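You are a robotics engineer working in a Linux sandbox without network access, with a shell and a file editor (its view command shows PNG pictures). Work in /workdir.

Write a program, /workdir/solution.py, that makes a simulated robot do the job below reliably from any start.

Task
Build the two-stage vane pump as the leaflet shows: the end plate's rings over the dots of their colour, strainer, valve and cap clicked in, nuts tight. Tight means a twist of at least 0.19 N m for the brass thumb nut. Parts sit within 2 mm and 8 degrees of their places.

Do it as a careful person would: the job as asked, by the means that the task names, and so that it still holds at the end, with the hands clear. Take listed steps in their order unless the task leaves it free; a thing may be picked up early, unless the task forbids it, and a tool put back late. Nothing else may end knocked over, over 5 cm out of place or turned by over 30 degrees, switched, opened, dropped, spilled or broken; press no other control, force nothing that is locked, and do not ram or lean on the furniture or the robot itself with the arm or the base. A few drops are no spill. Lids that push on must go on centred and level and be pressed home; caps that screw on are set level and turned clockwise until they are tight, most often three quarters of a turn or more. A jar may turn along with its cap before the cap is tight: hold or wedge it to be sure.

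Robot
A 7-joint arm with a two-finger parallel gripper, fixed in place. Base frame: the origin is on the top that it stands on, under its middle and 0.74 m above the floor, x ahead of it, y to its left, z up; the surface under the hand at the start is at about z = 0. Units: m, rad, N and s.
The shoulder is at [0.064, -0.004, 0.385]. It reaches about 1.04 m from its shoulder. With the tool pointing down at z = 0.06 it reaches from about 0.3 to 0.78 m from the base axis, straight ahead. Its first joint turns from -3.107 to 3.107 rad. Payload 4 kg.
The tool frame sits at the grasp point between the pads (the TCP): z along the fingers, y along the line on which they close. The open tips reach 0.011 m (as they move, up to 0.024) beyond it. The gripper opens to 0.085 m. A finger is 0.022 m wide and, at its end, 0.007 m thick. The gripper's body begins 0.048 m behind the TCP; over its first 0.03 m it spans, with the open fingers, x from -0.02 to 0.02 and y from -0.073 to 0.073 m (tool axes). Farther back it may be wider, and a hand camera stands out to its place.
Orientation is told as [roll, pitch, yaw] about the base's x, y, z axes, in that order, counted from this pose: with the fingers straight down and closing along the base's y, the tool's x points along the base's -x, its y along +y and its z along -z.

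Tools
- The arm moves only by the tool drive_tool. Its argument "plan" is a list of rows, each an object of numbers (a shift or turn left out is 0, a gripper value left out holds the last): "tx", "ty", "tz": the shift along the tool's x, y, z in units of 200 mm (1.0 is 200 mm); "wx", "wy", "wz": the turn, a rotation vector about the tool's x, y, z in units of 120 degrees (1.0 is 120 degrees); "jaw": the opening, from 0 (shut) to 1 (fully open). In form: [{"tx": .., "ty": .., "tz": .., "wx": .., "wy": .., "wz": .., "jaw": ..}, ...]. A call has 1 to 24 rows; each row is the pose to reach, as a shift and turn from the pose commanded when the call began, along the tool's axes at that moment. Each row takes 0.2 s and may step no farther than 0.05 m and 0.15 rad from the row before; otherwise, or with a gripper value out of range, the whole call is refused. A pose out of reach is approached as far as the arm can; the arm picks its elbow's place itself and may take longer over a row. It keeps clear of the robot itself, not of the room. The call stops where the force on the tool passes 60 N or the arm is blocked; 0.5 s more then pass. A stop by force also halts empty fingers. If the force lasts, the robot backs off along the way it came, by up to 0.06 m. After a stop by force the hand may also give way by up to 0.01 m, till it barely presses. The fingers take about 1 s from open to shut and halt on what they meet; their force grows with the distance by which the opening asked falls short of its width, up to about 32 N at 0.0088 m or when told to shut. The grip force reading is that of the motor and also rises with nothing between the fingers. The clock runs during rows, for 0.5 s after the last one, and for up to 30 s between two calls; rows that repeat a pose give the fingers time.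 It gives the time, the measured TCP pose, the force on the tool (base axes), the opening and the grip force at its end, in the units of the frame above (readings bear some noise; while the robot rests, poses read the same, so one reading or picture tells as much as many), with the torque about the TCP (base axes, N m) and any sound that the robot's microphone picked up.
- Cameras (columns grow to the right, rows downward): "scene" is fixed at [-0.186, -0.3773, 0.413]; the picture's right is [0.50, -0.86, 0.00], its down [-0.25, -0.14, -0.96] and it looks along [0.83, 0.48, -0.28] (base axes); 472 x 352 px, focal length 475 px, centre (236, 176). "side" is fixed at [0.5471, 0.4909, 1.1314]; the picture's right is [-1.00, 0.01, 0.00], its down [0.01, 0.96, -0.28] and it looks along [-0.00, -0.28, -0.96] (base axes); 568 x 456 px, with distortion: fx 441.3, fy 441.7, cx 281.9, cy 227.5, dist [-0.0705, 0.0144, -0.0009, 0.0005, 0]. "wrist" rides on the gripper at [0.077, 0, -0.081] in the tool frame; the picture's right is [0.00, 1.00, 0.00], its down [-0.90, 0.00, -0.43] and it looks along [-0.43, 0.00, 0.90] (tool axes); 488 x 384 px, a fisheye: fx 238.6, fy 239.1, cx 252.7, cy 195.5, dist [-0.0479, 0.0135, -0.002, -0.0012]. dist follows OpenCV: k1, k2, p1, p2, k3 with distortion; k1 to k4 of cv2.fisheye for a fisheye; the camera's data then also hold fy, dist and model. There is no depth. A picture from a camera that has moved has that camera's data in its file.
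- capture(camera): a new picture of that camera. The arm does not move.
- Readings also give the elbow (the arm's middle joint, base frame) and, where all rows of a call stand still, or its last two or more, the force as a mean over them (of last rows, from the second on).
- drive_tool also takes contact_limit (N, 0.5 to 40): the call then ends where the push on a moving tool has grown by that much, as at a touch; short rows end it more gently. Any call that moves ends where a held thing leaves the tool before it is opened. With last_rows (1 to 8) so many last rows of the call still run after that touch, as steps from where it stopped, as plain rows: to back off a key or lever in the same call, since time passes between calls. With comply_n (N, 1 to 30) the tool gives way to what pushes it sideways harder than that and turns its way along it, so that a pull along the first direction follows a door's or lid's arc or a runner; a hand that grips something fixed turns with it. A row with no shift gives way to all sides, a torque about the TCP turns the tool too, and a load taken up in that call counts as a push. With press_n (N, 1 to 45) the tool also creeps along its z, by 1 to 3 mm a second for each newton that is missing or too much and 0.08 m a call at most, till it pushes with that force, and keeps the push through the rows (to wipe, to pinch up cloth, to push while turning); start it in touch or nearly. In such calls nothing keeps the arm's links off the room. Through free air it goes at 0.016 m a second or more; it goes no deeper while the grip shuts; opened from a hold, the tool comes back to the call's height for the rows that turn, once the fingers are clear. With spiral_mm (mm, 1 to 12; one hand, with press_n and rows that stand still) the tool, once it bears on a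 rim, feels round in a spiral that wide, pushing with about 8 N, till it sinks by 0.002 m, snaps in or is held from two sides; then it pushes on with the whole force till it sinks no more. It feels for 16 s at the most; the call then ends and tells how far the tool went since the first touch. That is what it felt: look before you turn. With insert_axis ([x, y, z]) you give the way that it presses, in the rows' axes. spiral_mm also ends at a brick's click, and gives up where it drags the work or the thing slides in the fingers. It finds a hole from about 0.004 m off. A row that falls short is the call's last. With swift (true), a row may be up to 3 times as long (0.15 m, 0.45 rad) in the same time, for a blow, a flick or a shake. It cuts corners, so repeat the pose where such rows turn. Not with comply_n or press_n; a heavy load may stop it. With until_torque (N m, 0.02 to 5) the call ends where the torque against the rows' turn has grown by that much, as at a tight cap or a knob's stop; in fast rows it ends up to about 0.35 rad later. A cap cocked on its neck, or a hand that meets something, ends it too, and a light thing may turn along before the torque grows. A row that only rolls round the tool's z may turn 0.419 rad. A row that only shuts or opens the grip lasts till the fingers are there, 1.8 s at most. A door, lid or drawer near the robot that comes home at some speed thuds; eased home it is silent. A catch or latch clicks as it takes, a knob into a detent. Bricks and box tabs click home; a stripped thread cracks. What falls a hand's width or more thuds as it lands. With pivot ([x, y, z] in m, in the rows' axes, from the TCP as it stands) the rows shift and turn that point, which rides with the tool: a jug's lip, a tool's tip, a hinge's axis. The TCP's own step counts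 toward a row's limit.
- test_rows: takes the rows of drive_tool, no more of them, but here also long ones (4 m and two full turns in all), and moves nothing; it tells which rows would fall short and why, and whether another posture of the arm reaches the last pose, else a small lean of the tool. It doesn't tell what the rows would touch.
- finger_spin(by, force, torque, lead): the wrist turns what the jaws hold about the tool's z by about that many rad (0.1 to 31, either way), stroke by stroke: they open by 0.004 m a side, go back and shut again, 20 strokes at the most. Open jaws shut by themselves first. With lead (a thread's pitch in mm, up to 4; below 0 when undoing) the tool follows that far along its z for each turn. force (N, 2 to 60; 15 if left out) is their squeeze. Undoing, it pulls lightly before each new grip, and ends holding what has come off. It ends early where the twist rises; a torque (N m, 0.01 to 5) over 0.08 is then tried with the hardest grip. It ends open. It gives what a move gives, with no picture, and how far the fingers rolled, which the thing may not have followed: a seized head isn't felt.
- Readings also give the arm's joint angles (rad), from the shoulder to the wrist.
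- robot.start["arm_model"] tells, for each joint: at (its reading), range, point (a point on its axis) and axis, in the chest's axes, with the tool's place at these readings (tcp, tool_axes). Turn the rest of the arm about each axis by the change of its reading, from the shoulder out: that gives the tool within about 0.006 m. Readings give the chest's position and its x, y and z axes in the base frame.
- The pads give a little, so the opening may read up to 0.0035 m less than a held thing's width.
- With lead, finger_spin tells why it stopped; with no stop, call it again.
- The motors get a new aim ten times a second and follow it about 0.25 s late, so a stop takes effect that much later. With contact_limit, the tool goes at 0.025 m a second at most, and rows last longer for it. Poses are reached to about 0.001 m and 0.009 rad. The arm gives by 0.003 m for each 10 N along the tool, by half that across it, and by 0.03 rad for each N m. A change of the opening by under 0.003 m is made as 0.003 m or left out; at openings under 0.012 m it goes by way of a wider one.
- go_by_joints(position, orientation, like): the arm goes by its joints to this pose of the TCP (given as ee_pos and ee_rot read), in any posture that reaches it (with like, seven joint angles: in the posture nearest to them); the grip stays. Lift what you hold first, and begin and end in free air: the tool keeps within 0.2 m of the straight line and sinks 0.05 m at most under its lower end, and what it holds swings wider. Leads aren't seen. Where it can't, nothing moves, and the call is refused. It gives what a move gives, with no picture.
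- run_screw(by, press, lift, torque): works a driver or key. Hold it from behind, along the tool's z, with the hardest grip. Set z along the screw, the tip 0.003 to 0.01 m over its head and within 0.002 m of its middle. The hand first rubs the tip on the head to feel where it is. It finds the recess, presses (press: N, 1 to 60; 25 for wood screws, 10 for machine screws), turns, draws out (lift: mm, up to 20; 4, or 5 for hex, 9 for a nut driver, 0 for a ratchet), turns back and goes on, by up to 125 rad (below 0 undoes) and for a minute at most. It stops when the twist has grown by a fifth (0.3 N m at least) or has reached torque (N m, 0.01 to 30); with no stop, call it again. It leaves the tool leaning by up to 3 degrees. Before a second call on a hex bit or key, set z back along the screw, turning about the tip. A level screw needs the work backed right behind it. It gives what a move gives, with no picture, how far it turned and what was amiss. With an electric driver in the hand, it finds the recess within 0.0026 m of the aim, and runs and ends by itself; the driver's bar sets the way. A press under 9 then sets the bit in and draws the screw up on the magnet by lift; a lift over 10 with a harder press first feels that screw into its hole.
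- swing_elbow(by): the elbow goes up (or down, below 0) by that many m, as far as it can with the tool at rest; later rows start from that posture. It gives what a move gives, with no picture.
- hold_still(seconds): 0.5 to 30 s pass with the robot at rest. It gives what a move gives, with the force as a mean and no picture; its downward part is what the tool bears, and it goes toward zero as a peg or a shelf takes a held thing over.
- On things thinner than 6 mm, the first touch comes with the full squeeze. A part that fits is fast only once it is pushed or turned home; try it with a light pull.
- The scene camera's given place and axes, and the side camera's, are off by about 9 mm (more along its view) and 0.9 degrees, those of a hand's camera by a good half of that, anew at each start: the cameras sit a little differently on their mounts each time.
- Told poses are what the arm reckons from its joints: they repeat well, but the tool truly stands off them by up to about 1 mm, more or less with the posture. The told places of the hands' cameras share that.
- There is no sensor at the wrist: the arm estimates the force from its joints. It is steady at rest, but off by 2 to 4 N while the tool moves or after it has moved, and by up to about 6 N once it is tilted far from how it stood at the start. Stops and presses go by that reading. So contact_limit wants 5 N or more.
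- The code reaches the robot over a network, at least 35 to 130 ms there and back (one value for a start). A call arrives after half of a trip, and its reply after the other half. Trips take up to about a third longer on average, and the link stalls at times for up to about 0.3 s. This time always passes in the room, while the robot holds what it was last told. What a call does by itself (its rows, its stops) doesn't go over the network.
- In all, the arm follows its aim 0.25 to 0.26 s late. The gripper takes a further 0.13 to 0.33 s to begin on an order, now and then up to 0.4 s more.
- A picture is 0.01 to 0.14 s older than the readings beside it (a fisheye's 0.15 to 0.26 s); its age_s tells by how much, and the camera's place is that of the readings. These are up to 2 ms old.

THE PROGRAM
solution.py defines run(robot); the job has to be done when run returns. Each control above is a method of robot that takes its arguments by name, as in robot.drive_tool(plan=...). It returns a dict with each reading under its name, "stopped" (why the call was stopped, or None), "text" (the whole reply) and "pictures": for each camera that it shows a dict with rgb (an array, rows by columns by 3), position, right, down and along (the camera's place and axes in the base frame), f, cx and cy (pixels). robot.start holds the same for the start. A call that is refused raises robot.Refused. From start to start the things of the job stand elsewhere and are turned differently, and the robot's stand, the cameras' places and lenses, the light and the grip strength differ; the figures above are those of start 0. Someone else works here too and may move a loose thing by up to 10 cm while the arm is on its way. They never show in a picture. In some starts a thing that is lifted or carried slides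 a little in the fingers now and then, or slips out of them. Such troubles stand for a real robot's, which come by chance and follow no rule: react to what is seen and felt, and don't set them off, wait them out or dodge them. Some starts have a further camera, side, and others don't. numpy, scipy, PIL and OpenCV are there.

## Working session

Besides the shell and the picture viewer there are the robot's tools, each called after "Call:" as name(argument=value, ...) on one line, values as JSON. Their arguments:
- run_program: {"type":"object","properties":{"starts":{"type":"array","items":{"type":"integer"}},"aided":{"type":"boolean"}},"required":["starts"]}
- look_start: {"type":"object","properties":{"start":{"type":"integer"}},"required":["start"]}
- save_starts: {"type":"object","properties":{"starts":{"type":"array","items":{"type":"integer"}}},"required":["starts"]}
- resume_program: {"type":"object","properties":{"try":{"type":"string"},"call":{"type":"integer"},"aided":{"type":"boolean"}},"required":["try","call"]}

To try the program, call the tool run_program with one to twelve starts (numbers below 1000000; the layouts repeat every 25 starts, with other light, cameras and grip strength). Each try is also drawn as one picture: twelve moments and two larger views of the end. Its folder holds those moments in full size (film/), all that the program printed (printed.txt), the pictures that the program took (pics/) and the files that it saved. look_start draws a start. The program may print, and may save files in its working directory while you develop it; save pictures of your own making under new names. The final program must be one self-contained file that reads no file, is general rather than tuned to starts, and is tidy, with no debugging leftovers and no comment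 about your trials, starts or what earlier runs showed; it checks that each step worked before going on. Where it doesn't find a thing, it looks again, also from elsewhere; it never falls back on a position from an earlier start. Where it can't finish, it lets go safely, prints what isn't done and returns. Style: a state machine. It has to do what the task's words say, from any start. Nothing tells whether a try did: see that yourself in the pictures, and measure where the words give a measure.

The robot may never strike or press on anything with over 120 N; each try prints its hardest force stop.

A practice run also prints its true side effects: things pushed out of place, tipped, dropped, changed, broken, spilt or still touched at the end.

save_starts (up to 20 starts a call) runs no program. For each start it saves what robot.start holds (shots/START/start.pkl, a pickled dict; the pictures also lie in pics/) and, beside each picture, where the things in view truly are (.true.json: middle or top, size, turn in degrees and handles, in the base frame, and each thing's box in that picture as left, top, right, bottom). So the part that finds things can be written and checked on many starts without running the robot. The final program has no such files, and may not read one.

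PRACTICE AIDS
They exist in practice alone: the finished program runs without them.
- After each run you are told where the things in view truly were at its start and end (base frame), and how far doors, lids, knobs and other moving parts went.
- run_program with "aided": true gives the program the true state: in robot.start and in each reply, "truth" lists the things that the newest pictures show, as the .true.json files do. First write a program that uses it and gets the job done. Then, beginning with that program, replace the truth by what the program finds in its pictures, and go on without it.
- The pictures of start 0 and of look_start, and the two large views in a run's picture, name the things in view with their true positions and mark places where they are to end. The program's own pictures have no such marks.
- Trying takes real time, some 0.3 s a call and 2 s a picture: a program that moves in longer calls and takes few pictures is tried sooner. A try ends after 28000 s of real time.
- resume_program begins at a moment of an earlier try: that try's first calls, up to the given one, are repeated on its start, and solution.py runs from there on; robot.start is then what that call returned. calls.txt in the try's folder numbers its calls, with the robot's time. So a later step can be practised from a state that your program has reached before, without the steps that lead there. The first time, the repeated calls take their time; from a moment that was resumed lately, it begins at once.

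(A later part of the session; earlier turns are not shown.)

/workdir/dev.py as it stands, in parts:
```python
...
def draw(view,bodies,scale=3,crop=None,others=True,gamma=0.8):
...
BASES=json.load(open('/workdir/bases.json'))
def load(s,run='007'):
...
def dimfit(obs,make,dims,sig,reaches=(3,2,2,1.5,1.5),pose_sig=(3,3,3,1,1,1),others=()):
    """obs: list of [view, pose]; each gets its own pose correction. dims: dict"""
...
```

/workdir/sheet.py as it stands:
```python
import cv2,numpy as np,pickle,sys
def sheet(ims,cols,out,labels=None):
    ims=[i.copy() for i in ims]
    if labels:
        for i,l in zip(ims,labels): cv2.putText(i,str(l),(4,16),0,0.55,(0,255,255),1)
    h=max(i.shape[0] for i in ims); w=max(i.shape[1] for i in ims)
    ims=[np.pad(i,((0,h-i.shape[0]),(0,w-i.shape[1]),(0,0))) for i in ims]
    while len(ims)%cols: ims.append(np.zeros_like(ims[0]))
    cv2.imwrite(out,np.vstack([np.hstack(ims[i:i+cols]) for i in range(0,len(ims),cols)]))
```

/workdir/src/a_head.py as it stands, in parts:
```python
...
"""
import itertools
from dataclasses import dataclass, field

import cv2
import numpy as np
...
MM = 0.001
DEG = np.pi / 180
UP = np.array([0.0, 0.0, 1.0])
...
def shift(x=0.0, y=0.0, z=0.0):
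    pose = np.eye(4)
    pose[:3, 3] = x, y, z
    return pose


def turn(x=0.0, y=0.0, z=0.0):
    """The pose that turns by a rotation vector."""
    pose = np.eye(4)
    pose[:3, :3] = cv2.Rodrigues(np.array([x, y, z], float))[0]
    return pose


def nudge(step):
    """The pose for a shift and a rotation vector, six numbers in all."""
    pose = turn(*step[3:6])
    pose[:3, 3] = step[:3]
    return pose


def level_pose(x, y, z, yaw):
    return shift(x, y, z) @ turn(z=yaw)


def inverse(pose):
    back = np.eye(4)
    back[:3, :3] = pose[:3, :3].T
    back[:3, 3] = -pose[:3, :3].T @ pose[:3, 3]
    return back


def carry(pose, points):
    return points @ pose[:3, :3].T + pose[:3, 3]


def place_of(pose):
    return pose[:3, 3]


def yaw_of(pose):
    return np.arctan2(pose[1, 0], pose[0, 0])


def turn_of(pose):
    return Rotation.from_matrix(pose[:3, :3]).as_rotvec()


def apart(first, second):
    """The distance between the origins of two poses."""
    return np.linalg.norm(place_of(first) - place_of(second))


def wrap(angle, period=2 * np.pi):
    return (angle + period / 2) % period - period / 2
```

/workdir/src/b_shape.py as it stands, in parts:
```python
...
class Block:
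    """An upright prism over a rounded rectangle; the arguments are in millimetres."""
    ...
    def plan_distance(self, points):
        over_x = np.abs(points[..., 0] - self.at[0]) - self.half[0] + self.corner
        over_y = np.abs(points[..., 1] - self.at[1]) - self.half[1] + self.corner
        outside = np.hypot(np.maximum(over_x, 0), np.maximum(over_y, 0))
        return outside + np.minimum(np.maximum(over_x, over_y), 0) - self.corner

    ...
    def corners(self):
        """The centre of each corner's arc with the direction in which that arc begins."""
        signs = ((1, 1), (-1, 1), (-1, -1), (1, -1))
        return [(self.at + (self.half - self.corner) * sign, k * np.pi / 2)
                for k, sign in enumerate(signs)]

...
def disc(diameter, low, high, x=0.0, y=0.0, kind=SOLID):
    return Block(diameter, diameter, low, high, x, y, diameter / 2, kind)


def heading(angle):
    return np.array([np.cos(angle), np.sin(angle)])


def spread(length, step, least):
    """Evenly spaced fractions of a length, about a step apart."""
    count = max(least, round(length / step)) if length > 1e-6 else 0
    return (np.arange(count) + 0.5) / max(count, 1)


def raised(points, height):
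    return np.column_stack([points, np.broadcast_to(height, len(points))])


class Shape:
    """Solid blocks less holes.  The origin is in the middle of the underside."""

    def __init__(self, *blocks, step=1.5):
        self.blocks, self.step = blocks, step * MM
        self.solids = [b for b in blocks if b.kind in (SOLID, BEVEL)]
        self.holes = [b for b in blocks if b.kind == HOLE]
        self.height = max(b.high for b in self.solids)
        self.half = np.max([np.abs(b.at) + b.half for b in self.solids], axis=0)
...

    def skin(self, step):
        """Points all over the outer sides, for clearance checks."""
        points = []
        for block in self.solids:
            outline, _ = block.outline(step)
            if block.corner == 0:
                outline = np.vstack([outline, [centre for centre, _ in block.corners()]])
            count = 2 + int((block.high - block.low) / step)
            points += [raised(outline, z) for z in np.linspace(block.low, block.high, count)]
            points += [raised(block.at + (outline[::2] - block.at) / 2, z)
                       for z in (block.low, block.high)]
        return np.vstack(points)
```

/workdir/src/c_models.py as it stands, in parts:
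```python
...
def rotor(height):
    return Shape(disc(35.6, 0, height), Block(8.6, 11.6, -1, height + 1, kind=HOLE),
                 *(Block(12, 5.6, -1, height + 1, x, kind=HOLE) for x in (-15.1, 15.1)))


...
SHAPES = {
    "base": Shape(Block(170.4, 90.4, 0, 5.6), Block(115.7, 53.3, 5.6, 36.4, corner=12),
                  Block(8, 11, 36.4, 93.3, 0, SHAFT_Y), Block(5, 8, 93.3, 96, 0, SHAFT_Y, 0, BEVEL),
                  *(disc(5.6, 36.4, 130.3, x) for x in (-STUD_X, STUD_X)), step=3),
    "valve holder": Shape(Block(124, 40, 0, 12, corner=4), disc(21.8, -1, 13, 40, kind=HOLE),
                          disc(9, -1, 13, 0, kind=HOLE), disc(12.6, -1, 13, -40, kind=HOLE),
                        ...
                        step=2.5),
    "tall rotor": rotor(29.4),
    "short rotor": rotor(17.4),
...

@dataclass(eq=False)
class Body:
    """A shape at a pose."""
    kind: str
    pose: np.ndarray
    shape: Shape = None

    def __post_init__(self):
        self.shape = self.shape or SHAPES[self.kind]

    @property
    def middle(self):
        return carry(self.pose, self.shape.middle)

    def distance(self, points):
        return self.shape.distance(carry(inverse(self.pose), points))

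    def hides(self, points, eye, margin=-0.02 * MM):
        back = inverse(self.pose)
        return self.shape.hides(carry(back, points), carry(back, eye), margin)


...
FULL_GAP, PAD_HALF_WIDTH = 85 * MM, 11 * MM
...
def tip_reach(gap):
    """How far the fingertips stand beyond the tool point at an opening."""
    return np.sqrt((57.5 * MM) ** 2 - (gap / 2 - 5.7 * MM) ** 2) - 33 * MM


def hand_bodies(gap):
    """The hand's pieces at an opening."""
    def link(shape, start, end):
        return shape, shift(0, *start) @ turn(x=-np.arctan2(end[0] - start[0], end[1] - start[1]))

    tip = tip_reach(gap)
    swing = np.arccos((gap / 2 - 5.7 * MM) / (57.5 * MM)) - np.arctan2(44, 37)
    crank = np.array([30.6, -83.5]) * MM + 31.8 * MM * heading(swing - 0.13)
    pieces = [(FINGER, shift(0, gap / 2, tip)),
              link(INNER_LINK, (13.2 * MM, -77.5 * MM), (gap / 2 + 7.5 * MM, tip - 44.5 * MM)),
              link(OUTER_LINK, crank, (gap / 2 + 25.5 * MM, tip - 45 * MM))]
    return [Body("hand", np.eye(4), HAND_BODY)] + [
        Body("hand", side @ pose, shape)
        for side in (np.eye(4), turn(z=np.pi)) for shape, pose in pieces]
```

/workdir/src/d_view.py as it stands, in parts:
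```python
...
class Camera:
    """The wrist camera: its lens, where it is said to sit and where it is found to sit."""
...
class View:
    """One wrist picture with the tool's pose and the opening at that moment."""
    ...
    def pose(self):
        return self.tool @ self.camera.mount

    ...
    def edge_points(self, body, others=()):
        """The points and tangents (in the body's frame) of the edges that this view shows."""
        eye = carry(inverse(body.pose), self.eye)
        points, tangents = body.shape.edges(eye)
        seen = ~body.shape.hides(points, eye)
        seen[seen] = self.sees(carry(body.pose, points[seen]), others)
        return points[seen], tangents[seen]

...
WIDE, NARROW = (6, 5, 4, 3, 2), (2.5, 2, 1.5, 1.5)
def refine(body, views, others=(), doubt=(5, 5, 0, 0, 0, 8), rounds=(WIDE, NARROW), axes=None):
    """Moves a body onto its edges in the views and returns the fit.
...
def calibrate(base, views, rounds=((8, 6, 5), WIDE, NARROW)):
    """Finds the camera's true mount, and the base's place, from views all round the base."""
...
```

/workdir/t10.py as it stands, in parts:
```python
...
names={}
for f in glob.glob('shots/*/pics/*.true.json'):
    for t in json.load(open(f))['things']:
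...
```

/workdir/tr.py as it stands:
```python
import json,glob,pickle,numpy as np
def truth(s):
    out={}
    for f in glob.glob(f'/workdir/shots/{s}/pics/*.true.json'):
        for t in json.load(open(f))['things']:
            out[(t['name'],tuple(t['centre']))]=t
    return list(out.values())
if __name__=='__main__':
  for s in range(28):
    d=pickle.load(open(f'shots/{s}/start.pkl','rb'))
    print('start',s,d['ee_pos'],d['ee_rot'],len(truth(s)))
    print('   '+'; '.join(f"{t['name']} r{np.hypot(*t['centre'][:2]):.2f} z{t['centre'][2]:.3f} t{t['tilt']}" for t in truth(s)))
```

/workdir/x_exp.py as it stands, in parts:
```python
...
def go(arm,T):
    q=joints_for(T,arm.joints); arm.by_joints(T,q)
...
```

View /workdir/v/a.png

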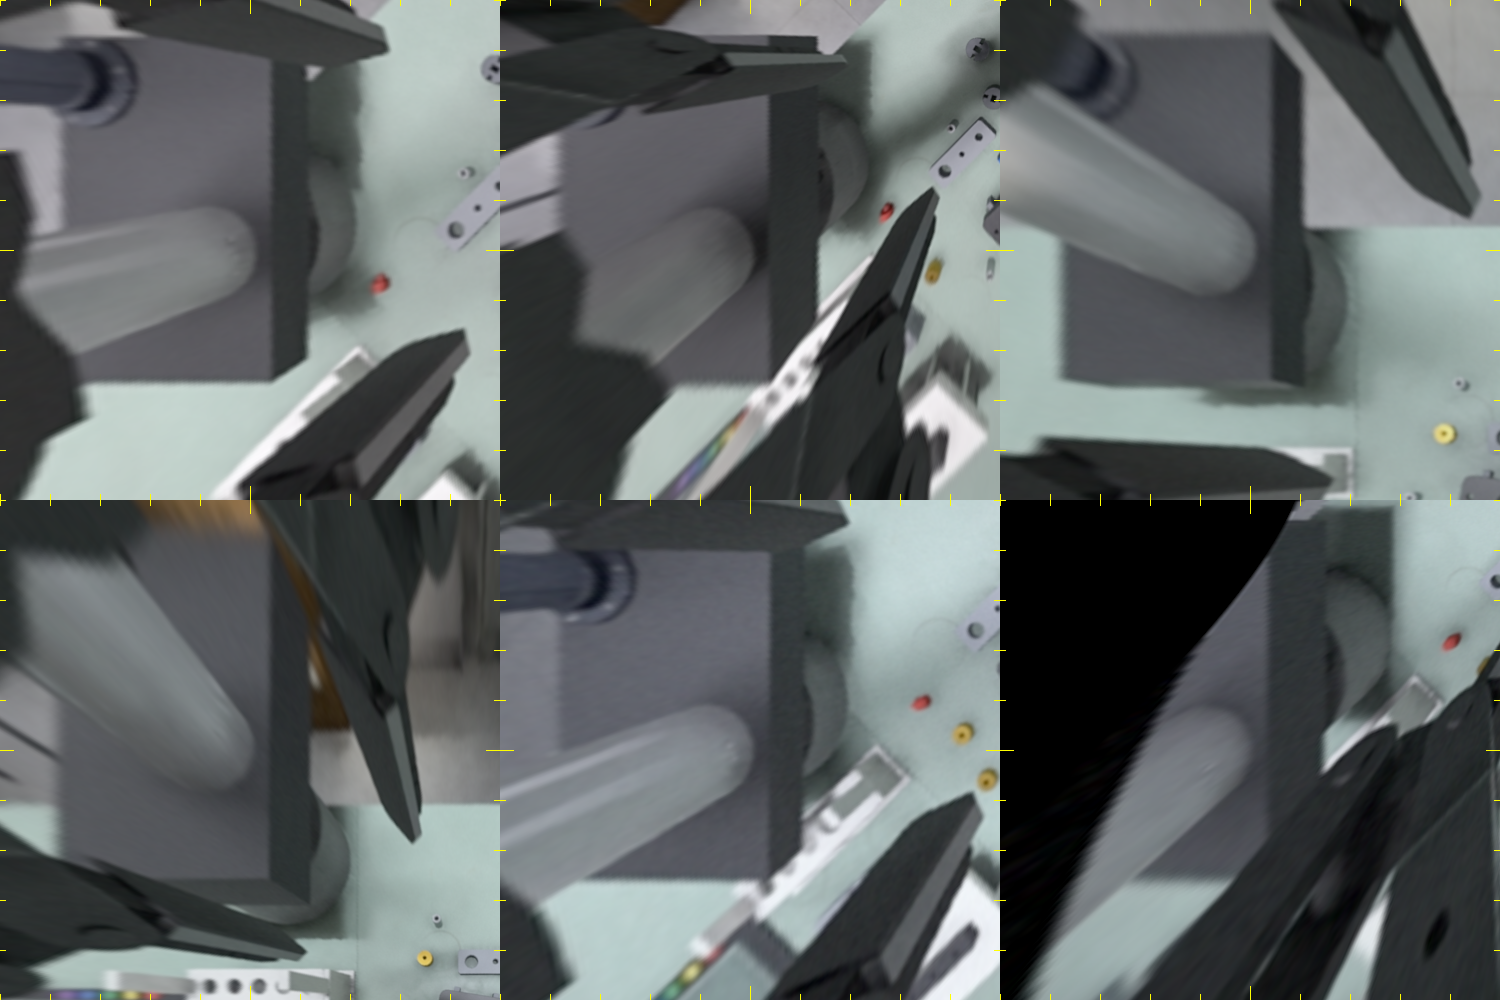

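```bash
cd /workdir; cat > t14.py <<'E'
from dev import *
np.set_printoptions(precision=3,suppress=True,linewidth=200)
cam,vs,tr=load(1); cal=[v for k,v in vs.items() if k.startswith('cal')]
B=Body('base',level_pose(*BASES['1'][:2],0,BASES['1'][2])); calibrate(B,cal)
L=level_pose(0.733,0.003,0,-133*DEG); print(inverse(B.pose)@L)
make=lambda w,h: Shape(Block(w,3,0,h),step=8.01)
b=Body('leaflet',L@shift(y=-0.095)@turn(x=-28*DEG),make(420,298))
views=sorted(vs.values(),key=lambda v:-len(v.edge_points(b)[0]))[:6]
f=refine(b,views,doubt=(10,10,3,3,0,3),rounds=((14,10,8),WIDE,NARROW),axes=L); print(f.support,f.values)
print(inverse(L)@b.pose, np.arcsin((inverse(L)@b.pose)[1,2])/DEG)
obs=[[v,b.pose.copy()] for v in views]; print(dimfit(obs,make,dict(w=420,h=298),dict(w=5,h=10),reaches=(6,4,3,2),pose_sig=(.5,.5,.5,.1,.1,.1)))
sheet([draw(v,[b],1.15) for v in views],3,'v/a.png')
import glob
for f in sorted(glob.glob('shots/*/pics/*.true.json')):
    s=int(f.split('/')[1])%25
    for t in json.load(open(f))['things']:
        if 'leaflet' in t['name']: print(s,(inverse(level_pose(*BASES[str(s)][:2],0,BASES[str(s)][2]))@level_pose(*t['centre'],t['yaw']*DEG))[:3,3],t['yaw'])
E
python3 t14.py
```

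```text
[[ 0.999 -0.039  0.    -0.032]
 [ 0.039  0.999 -0.001  0.316]
 [-0.     0.001  1.    -0.001]
 [ 0.     0.     0.     1.   ]]
0.8683406397141827 [ 0.001  0.004  0.003 -0.027 -0.006]
[[ 1.     0.006  0.003  0.001]
 [-0.006  0.87   0.493 -0.095]
 [ 0.    -0.493  0.87   0.005]
 [ 0.     0.     0.     1.   ]] 29.56472776321934
({'w': np.float64(420.5600049087958), 'h': np.float64(297.9984752846953)}, np.float64(0.9357831054916596))
1 [-0.038  0.314  0.133] -133.0
1 [-0.038  0.314  0.133] -133.0
1 [-0.038  0.314  0.133] -133.0
17 [-0.061  0.288  0.133] -136.0
17 [-0.061  0.288  0.133] -136.0
17 [-0.061  0.288  0.133] -136.0
```

View /workdir/v/a.png

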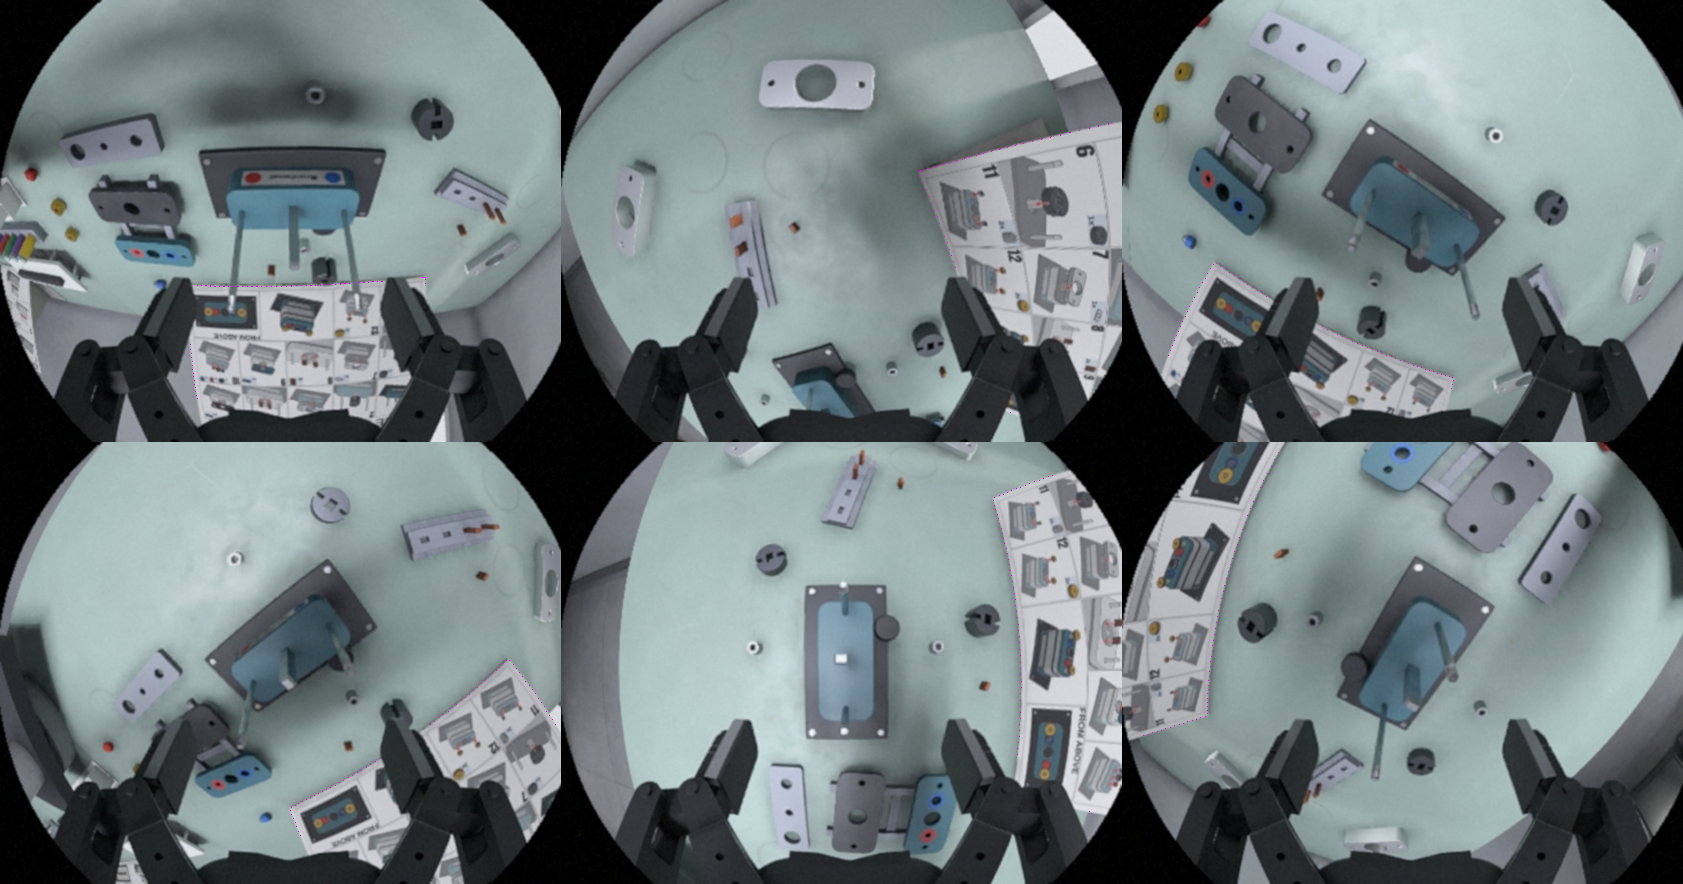

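```bash
cd /workdir; python3 - <<'E'
p='src/a_head.py'; s=open(p).read()
s=s.replace('''import itertools
from dataclasses import dataclass, field
''','''import itertools
from dataclasses import dataclass, field
from functools import cached_property, lru_cache
''')
s=s.replace('''def yaw_of(pose):''','''def moved_to(pose, place):
    return shift(*(place - place_of(pose))) @ pose


def yaw_of(pose):''')
open(p,'w').write(s)
p='src/b_shape.py'; s=open(p).read()
a=s.index('    def skin(self')
s=s[:a]+'''    @cached_property
    def skin(self):
        """Points all over the shape's faces, for clearance checks."""
        step, points = np.clip(self.span / 12, 2 * MM, 15 * MM), []
        for block in self.solids:
            outline, _ = block.outline(step)
            if block.corner == 0:
                outline = np.vstack([outline, [centre for centre, _ in block.corners()]])
            count = 2 + int((block.high - block.low) / step)
            points += [raised(outline, z) for z in np.linspace(block.low, block.high, count)]
            face = plan_grid(block.at - block.half, block.at + block.half, step).reshape(-1, 2)
            points.append(raised(face[block.plan_distance(face) < 0], block.high))
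        points = np.vstack(points)
        return points[np.abs(self.distance(points)) < 0.1 * MM]
'''
s=s.replace('''class Shape:''','''def plan_grid(low, high, step):
    """The points of a level grid between two corners; rows run along x."""
    return np.stack(np.meshgrid(*(np.arange(a + step / 2, b, step) for a, b in zip(low, high))), -1)


class Shape:''')
open(p,'w').write(s)
p='src/c_models.py'; s=open(p).read()
s=s.replace('''    "tall rotor": rotor(29.4),''','''    "leaflet": Shape(Block(420, 3, 5, 303), step=8),
    "robot stand": Shape(Block(212, 348, 60, 100, 15, 42), disc(220, 0, 60), disc(100, 100, 450, 60),
                         disc(80, 100, 700, -55, 165), step=50),
    "tall rotor": rotor(29.4),''')
s=s.replace('''    def distance(self, points):
        return self.shape.distance(carry(inverse(self.pose), points))
''','''    @property
    def skin(self):
        return carry(self.pose, self.shape.skin)

    def distance(self, points):
        return self.shape.distance(carry(inverse(self.pose), points))
''')
s=s.replace('''def hand_bodies(gap):
    """The hand's pieces at an opening."""''','''@lru_cache(maxsize=None)
def hand_bodies(gap):
    """The hand's pieces at an opening: its body, then three for each finger."""''')
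s=s.replace('''

@dataclass(eq=False)
class Body:''','''
ROUND = {"tall rotor", "short rotor", "cap", "valve", "strainer", "spacer", "nut"}
PLUGS = {"cap", "valve", "strainer"}
ONE_WAY_UP = PLUGS | {"end plate", "nut"}
GRIP_FROM = {"cap": 8 * MM, "valve": 8 * MM, "strainer": 8 * MM, "nut": 3 * MM}


def repeat_angle(kind):
    """The turn about its axis after which a part looks the same; zero for any turn."""
    if kind == "end plate":
        return 2 * np.pi
    return 0.0 if kind in ROUND and "rotor" not in kind else np.pi


@dataclass(eq=False)
class Body:''')
open(p,'w').write(s)
E
cat > src/g_arm.py <<'E'

# ---------------------------------------------------------------------------------------------
# The arm
# ---------------------------------------------------------------------------------------------

SHOULDER = np.array([0.06, 0.0, 0.385])
UPPER_ARM, FOREARM, WRIST_TO_TOOL = 0.4208, 0.3143, 0.3095
JOINT_LOW = np.array([-2.9, -2.1, -3.0, 0.22, -2.9, -1.95, -2.85])
JOINT_HIGH = np.array([2.9, 2.1, 3.0, 2.48, 2.9, 1.95, 2.85])
STIFFNESS = np.array([6.7, 6.7, 3.3]) / MM      # N/m along the tool's axes
TOOL_DOWN = turn(y=np.pi)


def tool_pose(place, yaw, lean=0.0):
    """The tool with its camera on the side of the yaw; a lean points the fingers to that side."""
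    return shift(*place) @ turn(z=yaw + np.pi) @ turn(y=lean) @ TOOL_DOWN


def bearing(place):
    return np.arctan2(place[1] - SHOULDER[1], place[0] - SHOULDER[0])


def outreach(place):
    return np.hypot(place[0] - SHOULDER[0], place[1] - SHOULDER[1])


def around_shoulder(angle, distance, height):
    return np.append(SHOULDER[:2] + distance * heading(angle), height)


def joints_for(tool):
    """Joint angles that reach a tool pose with the elbow up, or None."""
    wrist = carry(tool, -WRIST_TO_TOOL * UP) - SHOULDER
    bend = (wrist @ wrist - UPPER_ARM ** 2 - FOREARM ** 2) / (2 * UPPER_ARM * FOREARM)
    if abs(bend) > 1:
        return None
    swing, elbow = np.arctan2(wrist[1], wrist[0]), np.arccos(bend)
    lift = (np.arctan2(np.hypot(*wrist[:2]), wrist[2])
            - np.arctan2(FOREARM * np.sin(elbow), UPPER_ARM + FOREARM * bend))
    rest = inverse(turn(z=swing) @ turn(y=lift + elbow)) @ tool @ turn(z=np.pi)
    roll, pitch = np.arctan2(rest[1, 2], rest[0, 2]), np.arccos(np.clip(rest[2, 2], -1, 1))
    spin = yaw_of(turn(y=-pitch) @ turn(z=-roll) @ rest)
    choices = [np.array([swing, lift, 0, elbow, wrap(flip - roll), side * pitch, wrap(flip - spin)])
               for flip, side in ((0, 1), (np.pi, -1))]
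    choices = [q for q in choices if np.all(q > JOINT_LOW) and np.all(q < JOINT_HIGH)]
    return min(choices, key=strain, default=None)


def strain(joints):
    """How far the wrist is twisted from its easiest posture."""
    return abs(joints[4]) + 0.5 * abs(joints[6])


def arm_at(joints):
    """The elbow's place, the wrist's place and the tool's pose at some joint angles."""
    elbow = (shift(*SHOULDER) @ turn(z=joints[0]) @ turn(y=joints[1]) @ turn(z=-joints[2])
             @ shift(z=UPPER_ARM))
    wrist = elbow @ turn(y=joints[3]) @ turn(z=-joints[4]) @ shift(z=FOREARM)
    tool = wrist @ turn(y=joints[5]) @ turn(z=np.pi - joints[6]) @ shift(z=WRIST_TO_TOOL)
    return place_of(elbow), place_of(wrist), tool


def between(start, end, pace=40 * MM):
    """Poses along the straight line after a start up to an end, at most a pace apart."""
    way, angles = place_of(end) - place_of(start), turn_of(inverse(start) @ end)
    count = int(max(1, np.ceil(np.linalg.norm(way) / pace),
                    np.ceil(np.linalg.norm(angles) / min(0.13, 10 * pace))))
    return [shift(*way * k / count) @ start @ turn(*angles * k / count)
            for k in range(1, count + 1)]


class Arm:
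    """The robot's controls in terms of poses; aim is the pose that it was last told."""

    def __init__(self, robot):
        self.robot = robot
        self.note(robot.start)
        self.aim = self.tool
        tool = shift(*robot.start["ee_pos"])
        axes = np.array(robot.start["arm_model"]["tool_axes"]).T
        tool[:3, :3] = Rotation.from_matrix(axes).as_matrix()
        self.camera = Camera(robot.start["pictures"]["wrist"], tool)

    def note(self, reply):
        self.reply = reply
        self.tool = shift(*reply["ee_pos"])
        self.tool[:3, :3] = Rotation.from_euler("xyz", reply["ee_rot"]).as_matrix()
        self.tool = self.tool @ TOOL_DOWN
        self.gap = reply["finger_gap"]
        self.force = np.array(reply["ft_force"])
        self.joints = np.array(reply["joint angles"])

    def drive(self, poses, gap=None, **options):
        """Runs through poses; returns whether it got through without a stop."""
        for first in range(0, len(poses), 24):
            rows = []
            for pose in poses[first:first + 24]:
                step = inverse(self.aim) @ pose
                numbers = np.concatenate([place_of(step) / 0.2, turn_of(step) / (120 * DEG)])
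                rows.append(dict(zip(("tx", "ty", "tz", "wx", "wy", "wz"), numbers.tolist())))
                if gap is not None:
                    rows[-1]["jaw"] = float(np.clip(gap / FULL_GAP, 0, 1))
            self.note(self.robot.drive_tool(plan=rows, **options))
            if self.reply["stopped"]:
                self.aim = self.tool
                return False
            self.aim = pose
        return True

    def line(self, pose, pace=40 * MM, gap=None, **options):
        return self.drive(between(self.aim, pose, pace), gap, **options)

    def settle(self, pose, within=0.3 * MM):
        """Goes to a pose in free air and corrects what the joints' friction leaves over."""
        self.line(pose, pace=10 * MM)
        for _ in range(4):
            miss = inverse(self.tool) @ pose
            if (np.linalg.norm((place_of(pose) - place_of(self.tool))[:2]) < within
                    and np.linalg.norm(turn_of(miss)) < 0.008):
                break
            self.line(self.aim @ nudge(0.7 * np.concatenate([place_of(miss), turn_of(miss)])))
        self.aim = pose

    def lift(self, height, pace=40 * MM):
        """Goes straight up into free air, where the tool stands at its aim again."""
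        free = self.line(shift(z=height) @ self.aim, pace)
        if apart(self.aim, self.tool) > 1.5 * MM:
            self.aim = self.tool
        return free

    def press(self, force, spiral=None):
        """Pushes straight down, feeling round in a spiral if its width is given."""
        options = dict(spiral_mm=spiral / MM) if spiral else {}
        self.drive([self.aim] * 5, press_n=force, insert_axis=(-self.aim[2, :3]).tolist(), **options)
        push = self.tool[2, :3] * max(self.force[2], 0)
        self.aim = self.tool @ shift(*-push / STIFFNESS)

    def grip(self, gap):
        self.drive([self.aim], gap)

    def by_joints(self, pose):
        angles = Rotation.from_matrix((pose @ inverse(TOOL_DOWN))[:3, :3]).as_euler("xyz")
        self.note(self.robot.go_by_joints(position=place_of(pose).tolist(),
                                          orientation=angles.tolist(),
                                          like=joints_for(pose).tolist()))
        self.aim = self.tool if self.reply["stopped"] else pose
        return not self.reply["stopped"]

    def look(self):
        self.drive([self.aim] * 2)
        picture = self.robot.capture(camera="wrist")["pictures"]["wrist"]
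        return View(self.camera, picture, self.gap)

E
cat > src/h_plan.py <<'E'

# ---------------------------------------------------------------------------------------------
# Clearance and routes
# ---------------------------------------------------------------------------------------------

class Room:
    """The obstacles at one moment, as a cloud of points over the bench's top."""

    def __init__(self, bodies, floor, clutter=()):
        self.points = np.vstack([body.skin for body in bodies] + list(clutter))
        self.floor = floor
        self.tall = [body for body in bodies if body.kind == "leaflet"]

    def around(self, body, reach=20 * MM):
        """The distance from a body to the nearest obstacle, up to a reach."""
        near = np.sum((self.points - body.middle) ** 2, axis=1) < (body.shape.span + reach) ** 2
        return body.distance(self.points[near]).min(initial=reach)

    def hand_clearance(self, tool, gap, reach=20 * MM):
        """The distance from the hand to the nearest obstacle, up to a reach."""
        points = carry(inverse(tool), self.points)
        points[:, 1] = np.abs(points[:, 1])
        least = reach
        for body in hand_bodies(round(gap, 3))[:4]:
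            local = carry(inverse(body.pose), points)
            low = min(block.low for block in body.shape.solids)
            near = (np.all(np.abs(local[:, :2]) < body.shape.half + reach, axis=1)
                    & (local[:, 2] > low - reach) & (local[:, 2] < body.shape.height + reach))
            least = body.shape.distance(local[near]).min(initial=least)
        return min(least, carry(tool, hand_corners(round(gap, 3)))[:, 2].min() - self.floor)

    def arm_is_clear(self, joints):
        elbow, wrist, _ = arm_at(joints)
        bones = np.linspace(elbow, wrist, 10)
        return (wrist[2] > self.floor + 0.1
                and all(body.distance(bones).min() > 0.07 for body in self.tall))

    def is_free(self, tool, gap, margin, load=None):
        """Whether the hand, and a body that it holds (given in the tool frame), are clear."""
        if load and self.around(Body(load.kind, tool @ load.pose), 2 * margin) < margin:
            return False
        return self.hand_clearance(tool, gap, 2 * margin) >= margin

    def allows(self, tool, gap, margin, load=None):
        joints = joints_for(tool)
        return (joints is not None and self.arm_is_clear(joints)
                and self.is_free(tool, gap, margin, load))


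@lru_cache(maxsize=None)
def hand_corners(gap):
    return np.vstack([carry(body.pose, raised(block.at + block.half * sign * np.ones((2, 1)),
                                              [block.low, block.high]))
                      for body in hand_bodies(gap) for block in body.shape.solids
                      for sign in itertools.product((-1, 1), repeat=2)])


def is_straight(start, end):
    """Whether a move is better made on a line than by the joints."""
    return apart(start, end) < 0.25 and np.linalg.norm(turn_of(inverse(start) @ end)) < 0.12


def routes(start, goal):
    """Lists of poses that lead from a start to a goal, the shortest first."""
    def lifted(pose, height):
        return shift(z=max(0, height - pose[2, 3])) @ pose

    def parked(pose):
        angle = bearing(place_of(pose))
        return tool_pose(around_shoulder(angle, 0.4, 0.33), angle)

    yield [goal]
    for height in (0.14, 0.2, 0.28, 0.36):
        yield [lifted(start, height), goal]
        yield [lifted(goal, height), goal]
        yield [lifted(start, height), lifted(goal, height), goal]
    for first, last in itertools.product(
            ([], [lifted(start, 0.2)], [start @ shift(z=-0.08)]),
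            ([], [lifted(goal, 0.2)], [goal @ shift(z=-0.08)])):
        yield first + [parked(start)] + last + [goal]
        yield first + [parked(goal)] + last + [goal]
        yield first + [parked(start), parked(goal)] + last + [goal]


def leg_is_free(room, start, joints, end, gap, load):
    """Whether one leg of a route stays clear; its margin grows with the distance from its ends."""
    last = joints_for(end)
    if last is None:
        return False
    if is_straight(start, end):
        return all(room.allows(pose, gap, 4 * MM, load) for pose in between(start, end, 15 * MM))
    count = 4 + int(np.abs(last - joints).max() * 8 + apart(start, end) / (30 * MM))
    for part in spread(count, 1, least=1):
        posture = joints + part * (last - joints)
        tool = arm_at(posture)[2]
        margin = min(30 * MM, 4 * MM + 0.3 * min(apart(tool, start), apart(tool, end)))
        if not (room.arm_is_clear(posture) and room.is_free(tool, gap, margin, load)):
            return False
    return True


def free_routes(room, start, joints, goal, gap, load=None):
    for route in routes(start, goal):
        route = [pose for pose, before in zip(route, [start] + route) if not np.allclose(pose, before)]
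        postures = [joints] + [joints_for(pose) for pose in route]
        if all(posture is not None for posture in postures) and all(
                leg_is_free(room, *leg, gap, load) for leg in zip([start] + route, postures, route)):
            yield route


# ---------------------------------------------------------------------------------------------
# Grasps
# ---------------------------------------------------------------------------------------------

HOVER = 55 * MM            # the hand stands so far over a grasp while it looks
TIP_CLEAR = 1.2 * MM       # the fingertips keep so far over what a part rests on
LEANS = np.array([0, 10, -10, 20, -20, 30, -30, 38, -38, 45, -45, 52, -52]) * DEG
TURNS = np.arange(24) * 15 * DEG


@dataclass
class Goal:
    """Where a held part is let go.

    On its way down the part meets its guide when it is a stroke above that pose.  The fingers
    stay above the deck.  With a repeat angle the pose may be turned by multiples of it.
    """
    pose: np.ndarray
    deck: float
    stroke: float = 0.0
    repeat: float = 0.0
    on_pump: bool = False


@dataclass
class Transfer:
    """A way to take a part and put it down: hold is the part's pose in the tool frame."""
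    hold: np.ndarray
    width: float
    opening: float
    target: np.ndarray
    goal: Goal


def stands(pose):
    return pose[2, 2] > 0.85


def right_way_up(part):
    """The same part, told upright if it is upside down and looks the same either way."""
    if part.kind not in ONE_WAY_UP and part.pose[2, 2] < -0.85:
        return flipped(part.kind, part.pose)
    return part.pose


def flipped(kind, pose):
    return pose @ shift(z=SHAPES[kind].height) @ turn(x=np.pi)


def closings(part):
    """The tool yaws at which level jaws fit a part, each with the part's width there."""
    axes, size = part.pose[:3, :3], np.append(2 * part.shape.half, part.shape.height)
    if part.kind in ROUND and abs(axes[2, 2]) > 0.85:
        return [(yaw_of(part.pose) + angle, size[0]) for angle in TURNS]
    if part.kind in ROUND:
        return [(np.arctan2(axes[1, 2], axes[0, 2]) + angle, size[0]) for angle in (0, np.pi)]
    return [(np.arctan2(axes[1, k], axes[0, k]) + angle, size[k])
            for k in range(3) if abs(axes[2, k]) < 0.3 and size[k] < FULL_GAP - 15 * MM
            for angle in (-np.pi / 2, np.pi / 2)]


def grip_zone(kind):
    """Points of a part that the pads ought to cover."""
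    shape = SHAPES[kind]
    half = np.minimum(shape.half, 4 * MM) * (kind not in ROUND)
    heights = np.linspace(GRIP_FROM.get(kind, 0), shape.height, 30)
    return np.array(list(itertools.product(*(np.linspace(-h, h, 3) for h in half), heights)))


def holds(part, tool, width, target, deck):
    """Holds with the tool turned as given, each with the share of the grip zone that it covers."""
    zone = grip_zone(part.kind)
    centred = inverse(moved_to(tool, carry(part.pose, zone.mean(axis=0)))) @ part.pose
    zone, tip = carry(centred, zone), tip_reach(width)
    sides, depths = np.array([0, -2, 2, -4, 4, -6, 6, -8, 8]) * MM, np.arange(-12, 20, 0.5) * MM
    side, depth = np.meshgrid(sides, depths, indexing="ij")
    cover = np.mean((np.abs(zone[:, 0] - side[..., None]) < PAD_HALF_WIDTH - 1.5 * MM)
                    & (zone[:, 2] < depth[..., None]) & (zone[:, 2] > depth[..., None] - 24 * MM), 2)
    for pose, level in ((part.pose, part.skin[:, 2].min()), (target, deck)):
        up = (pose @ inverse(centred))[2]
        lowest = up[3] + up[0] * side + up[2] * depth - abs(up[0]) * PAD_HALF_WIDTH
        cover[lowest < level + TIP_CLEAR] = 0
    found = []
    for row, side in zip(cover, sides):
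        best = row.argmax()
        found += [(row[k] - 15 * abs(side), row[k], shift(-side, 0, tip - depths[k]) @ centred)
                  for k in (best, best - 6, best - 12) if k >= 0 and row[k] > max(0.15, 0.5 * row[best])]
    return [(cover, hold) for _, cover, hold in sorted(found, key=lambda f: -f[0])]


def turnings(part, goal, reference):
    """The ways to turn a part into a goal's attitude about the jaws' line, the easiest first.

    Each is the tool's pose at the part, the part's width and its pose at the goal.
    """
    found = []
    poses = [part.pose] + ([] if part.kind in ONE_WAY_UP else [flipped(part.kind, part.pose)])
    for (yaw, width), lean in itertools.product(closings(part), LEANS):
        tool = tool_pose(part.middle, yaw, lean) @ shift(z=-15 * MM)
        joints = joints_for(tool)
        if joints is None:
            continue
        for pose in poses:
            up = tool[:3, :3].T @ pose[:3, :3] @ goal.pose[2, :3]
            last_lean = np.arctan2(up[0], -up[2])
            if abs(up[1]) > 0.3 or abs(last_lean) > 92 * DEG:
                continue
            first = tool_pose((0, 0, 0), reference, last_lean) @ inverse(tool) @ pose
            first = yaw_of(first @ inverse(goal.pose))
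            for angle in TURNS:
                if goal.repeat and abs(wrap(first + angle, goal.repeat)) > 2 * DEG:
                    continue
                spin = first + angle
                spin = spin - wrap(spin, goal.repeat) if goal.repeat else spin
                cost = (abs(lean) + abs(last_lean) + 0.5 * (lean ** 2 + last_lean ** 2)
                        + 0.1 * strain(joints) + 0.5 * abs(wrap(angle, np.pi)) + 0.05 * abs(wrap(angle)))
                found.append((cost, tool, width, pose, spin))
    for _, tool, width, pose, spin in sorted(found, key=lambda f: f[0]):
        middle = carry(goal.pose, part.shape.middle)
        target = shift(*middle) @ turn(z=spin) @ shift(*-middle) @ goal.pose
        yield tool, width, Body(part.kind, pose), target


def shaft_is_free(room, tool, gaps, height, margin):
    """Whether the hand can go straight up from a pose at each of some openings."""
    return all(room.allows(shift(z=rise) @ tool, gap, margin)
               for rise in (0, height, *np.arange(10 * MM, height, 15 * MM)) for gap in gaps)


def plan_transfer(room, part, goal, reference, margin, tries=60):
    """The easiest grasp that has room both at the part and at the goal, or None."""
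    for tool, width, held, target in turnings(part, goal, reference):
        tries -= 1
        if tries < 0:
            break
        if joints_for(target @ inverse(held.pose) @ tool) is None:
            continue
        for _, hold in holds(held, tool, width, target, goal.deck):
            if not shaft_is_free(room, target @ inverse(hold), [width + 8 * MM, width],
                                 goal.stroke + 30 * MM, margin):
                continue
            for opening in (width + 18 * MM, width + 8 * MM):
                if shaft_is_free(room, held.pose @ inverse(hold), [opening, width], HOVER, margin):
                    part.pose = held.pose
                    return Transfer(hold, width, opening, target, goal)
    return None
E
```

```text
(no output)
```

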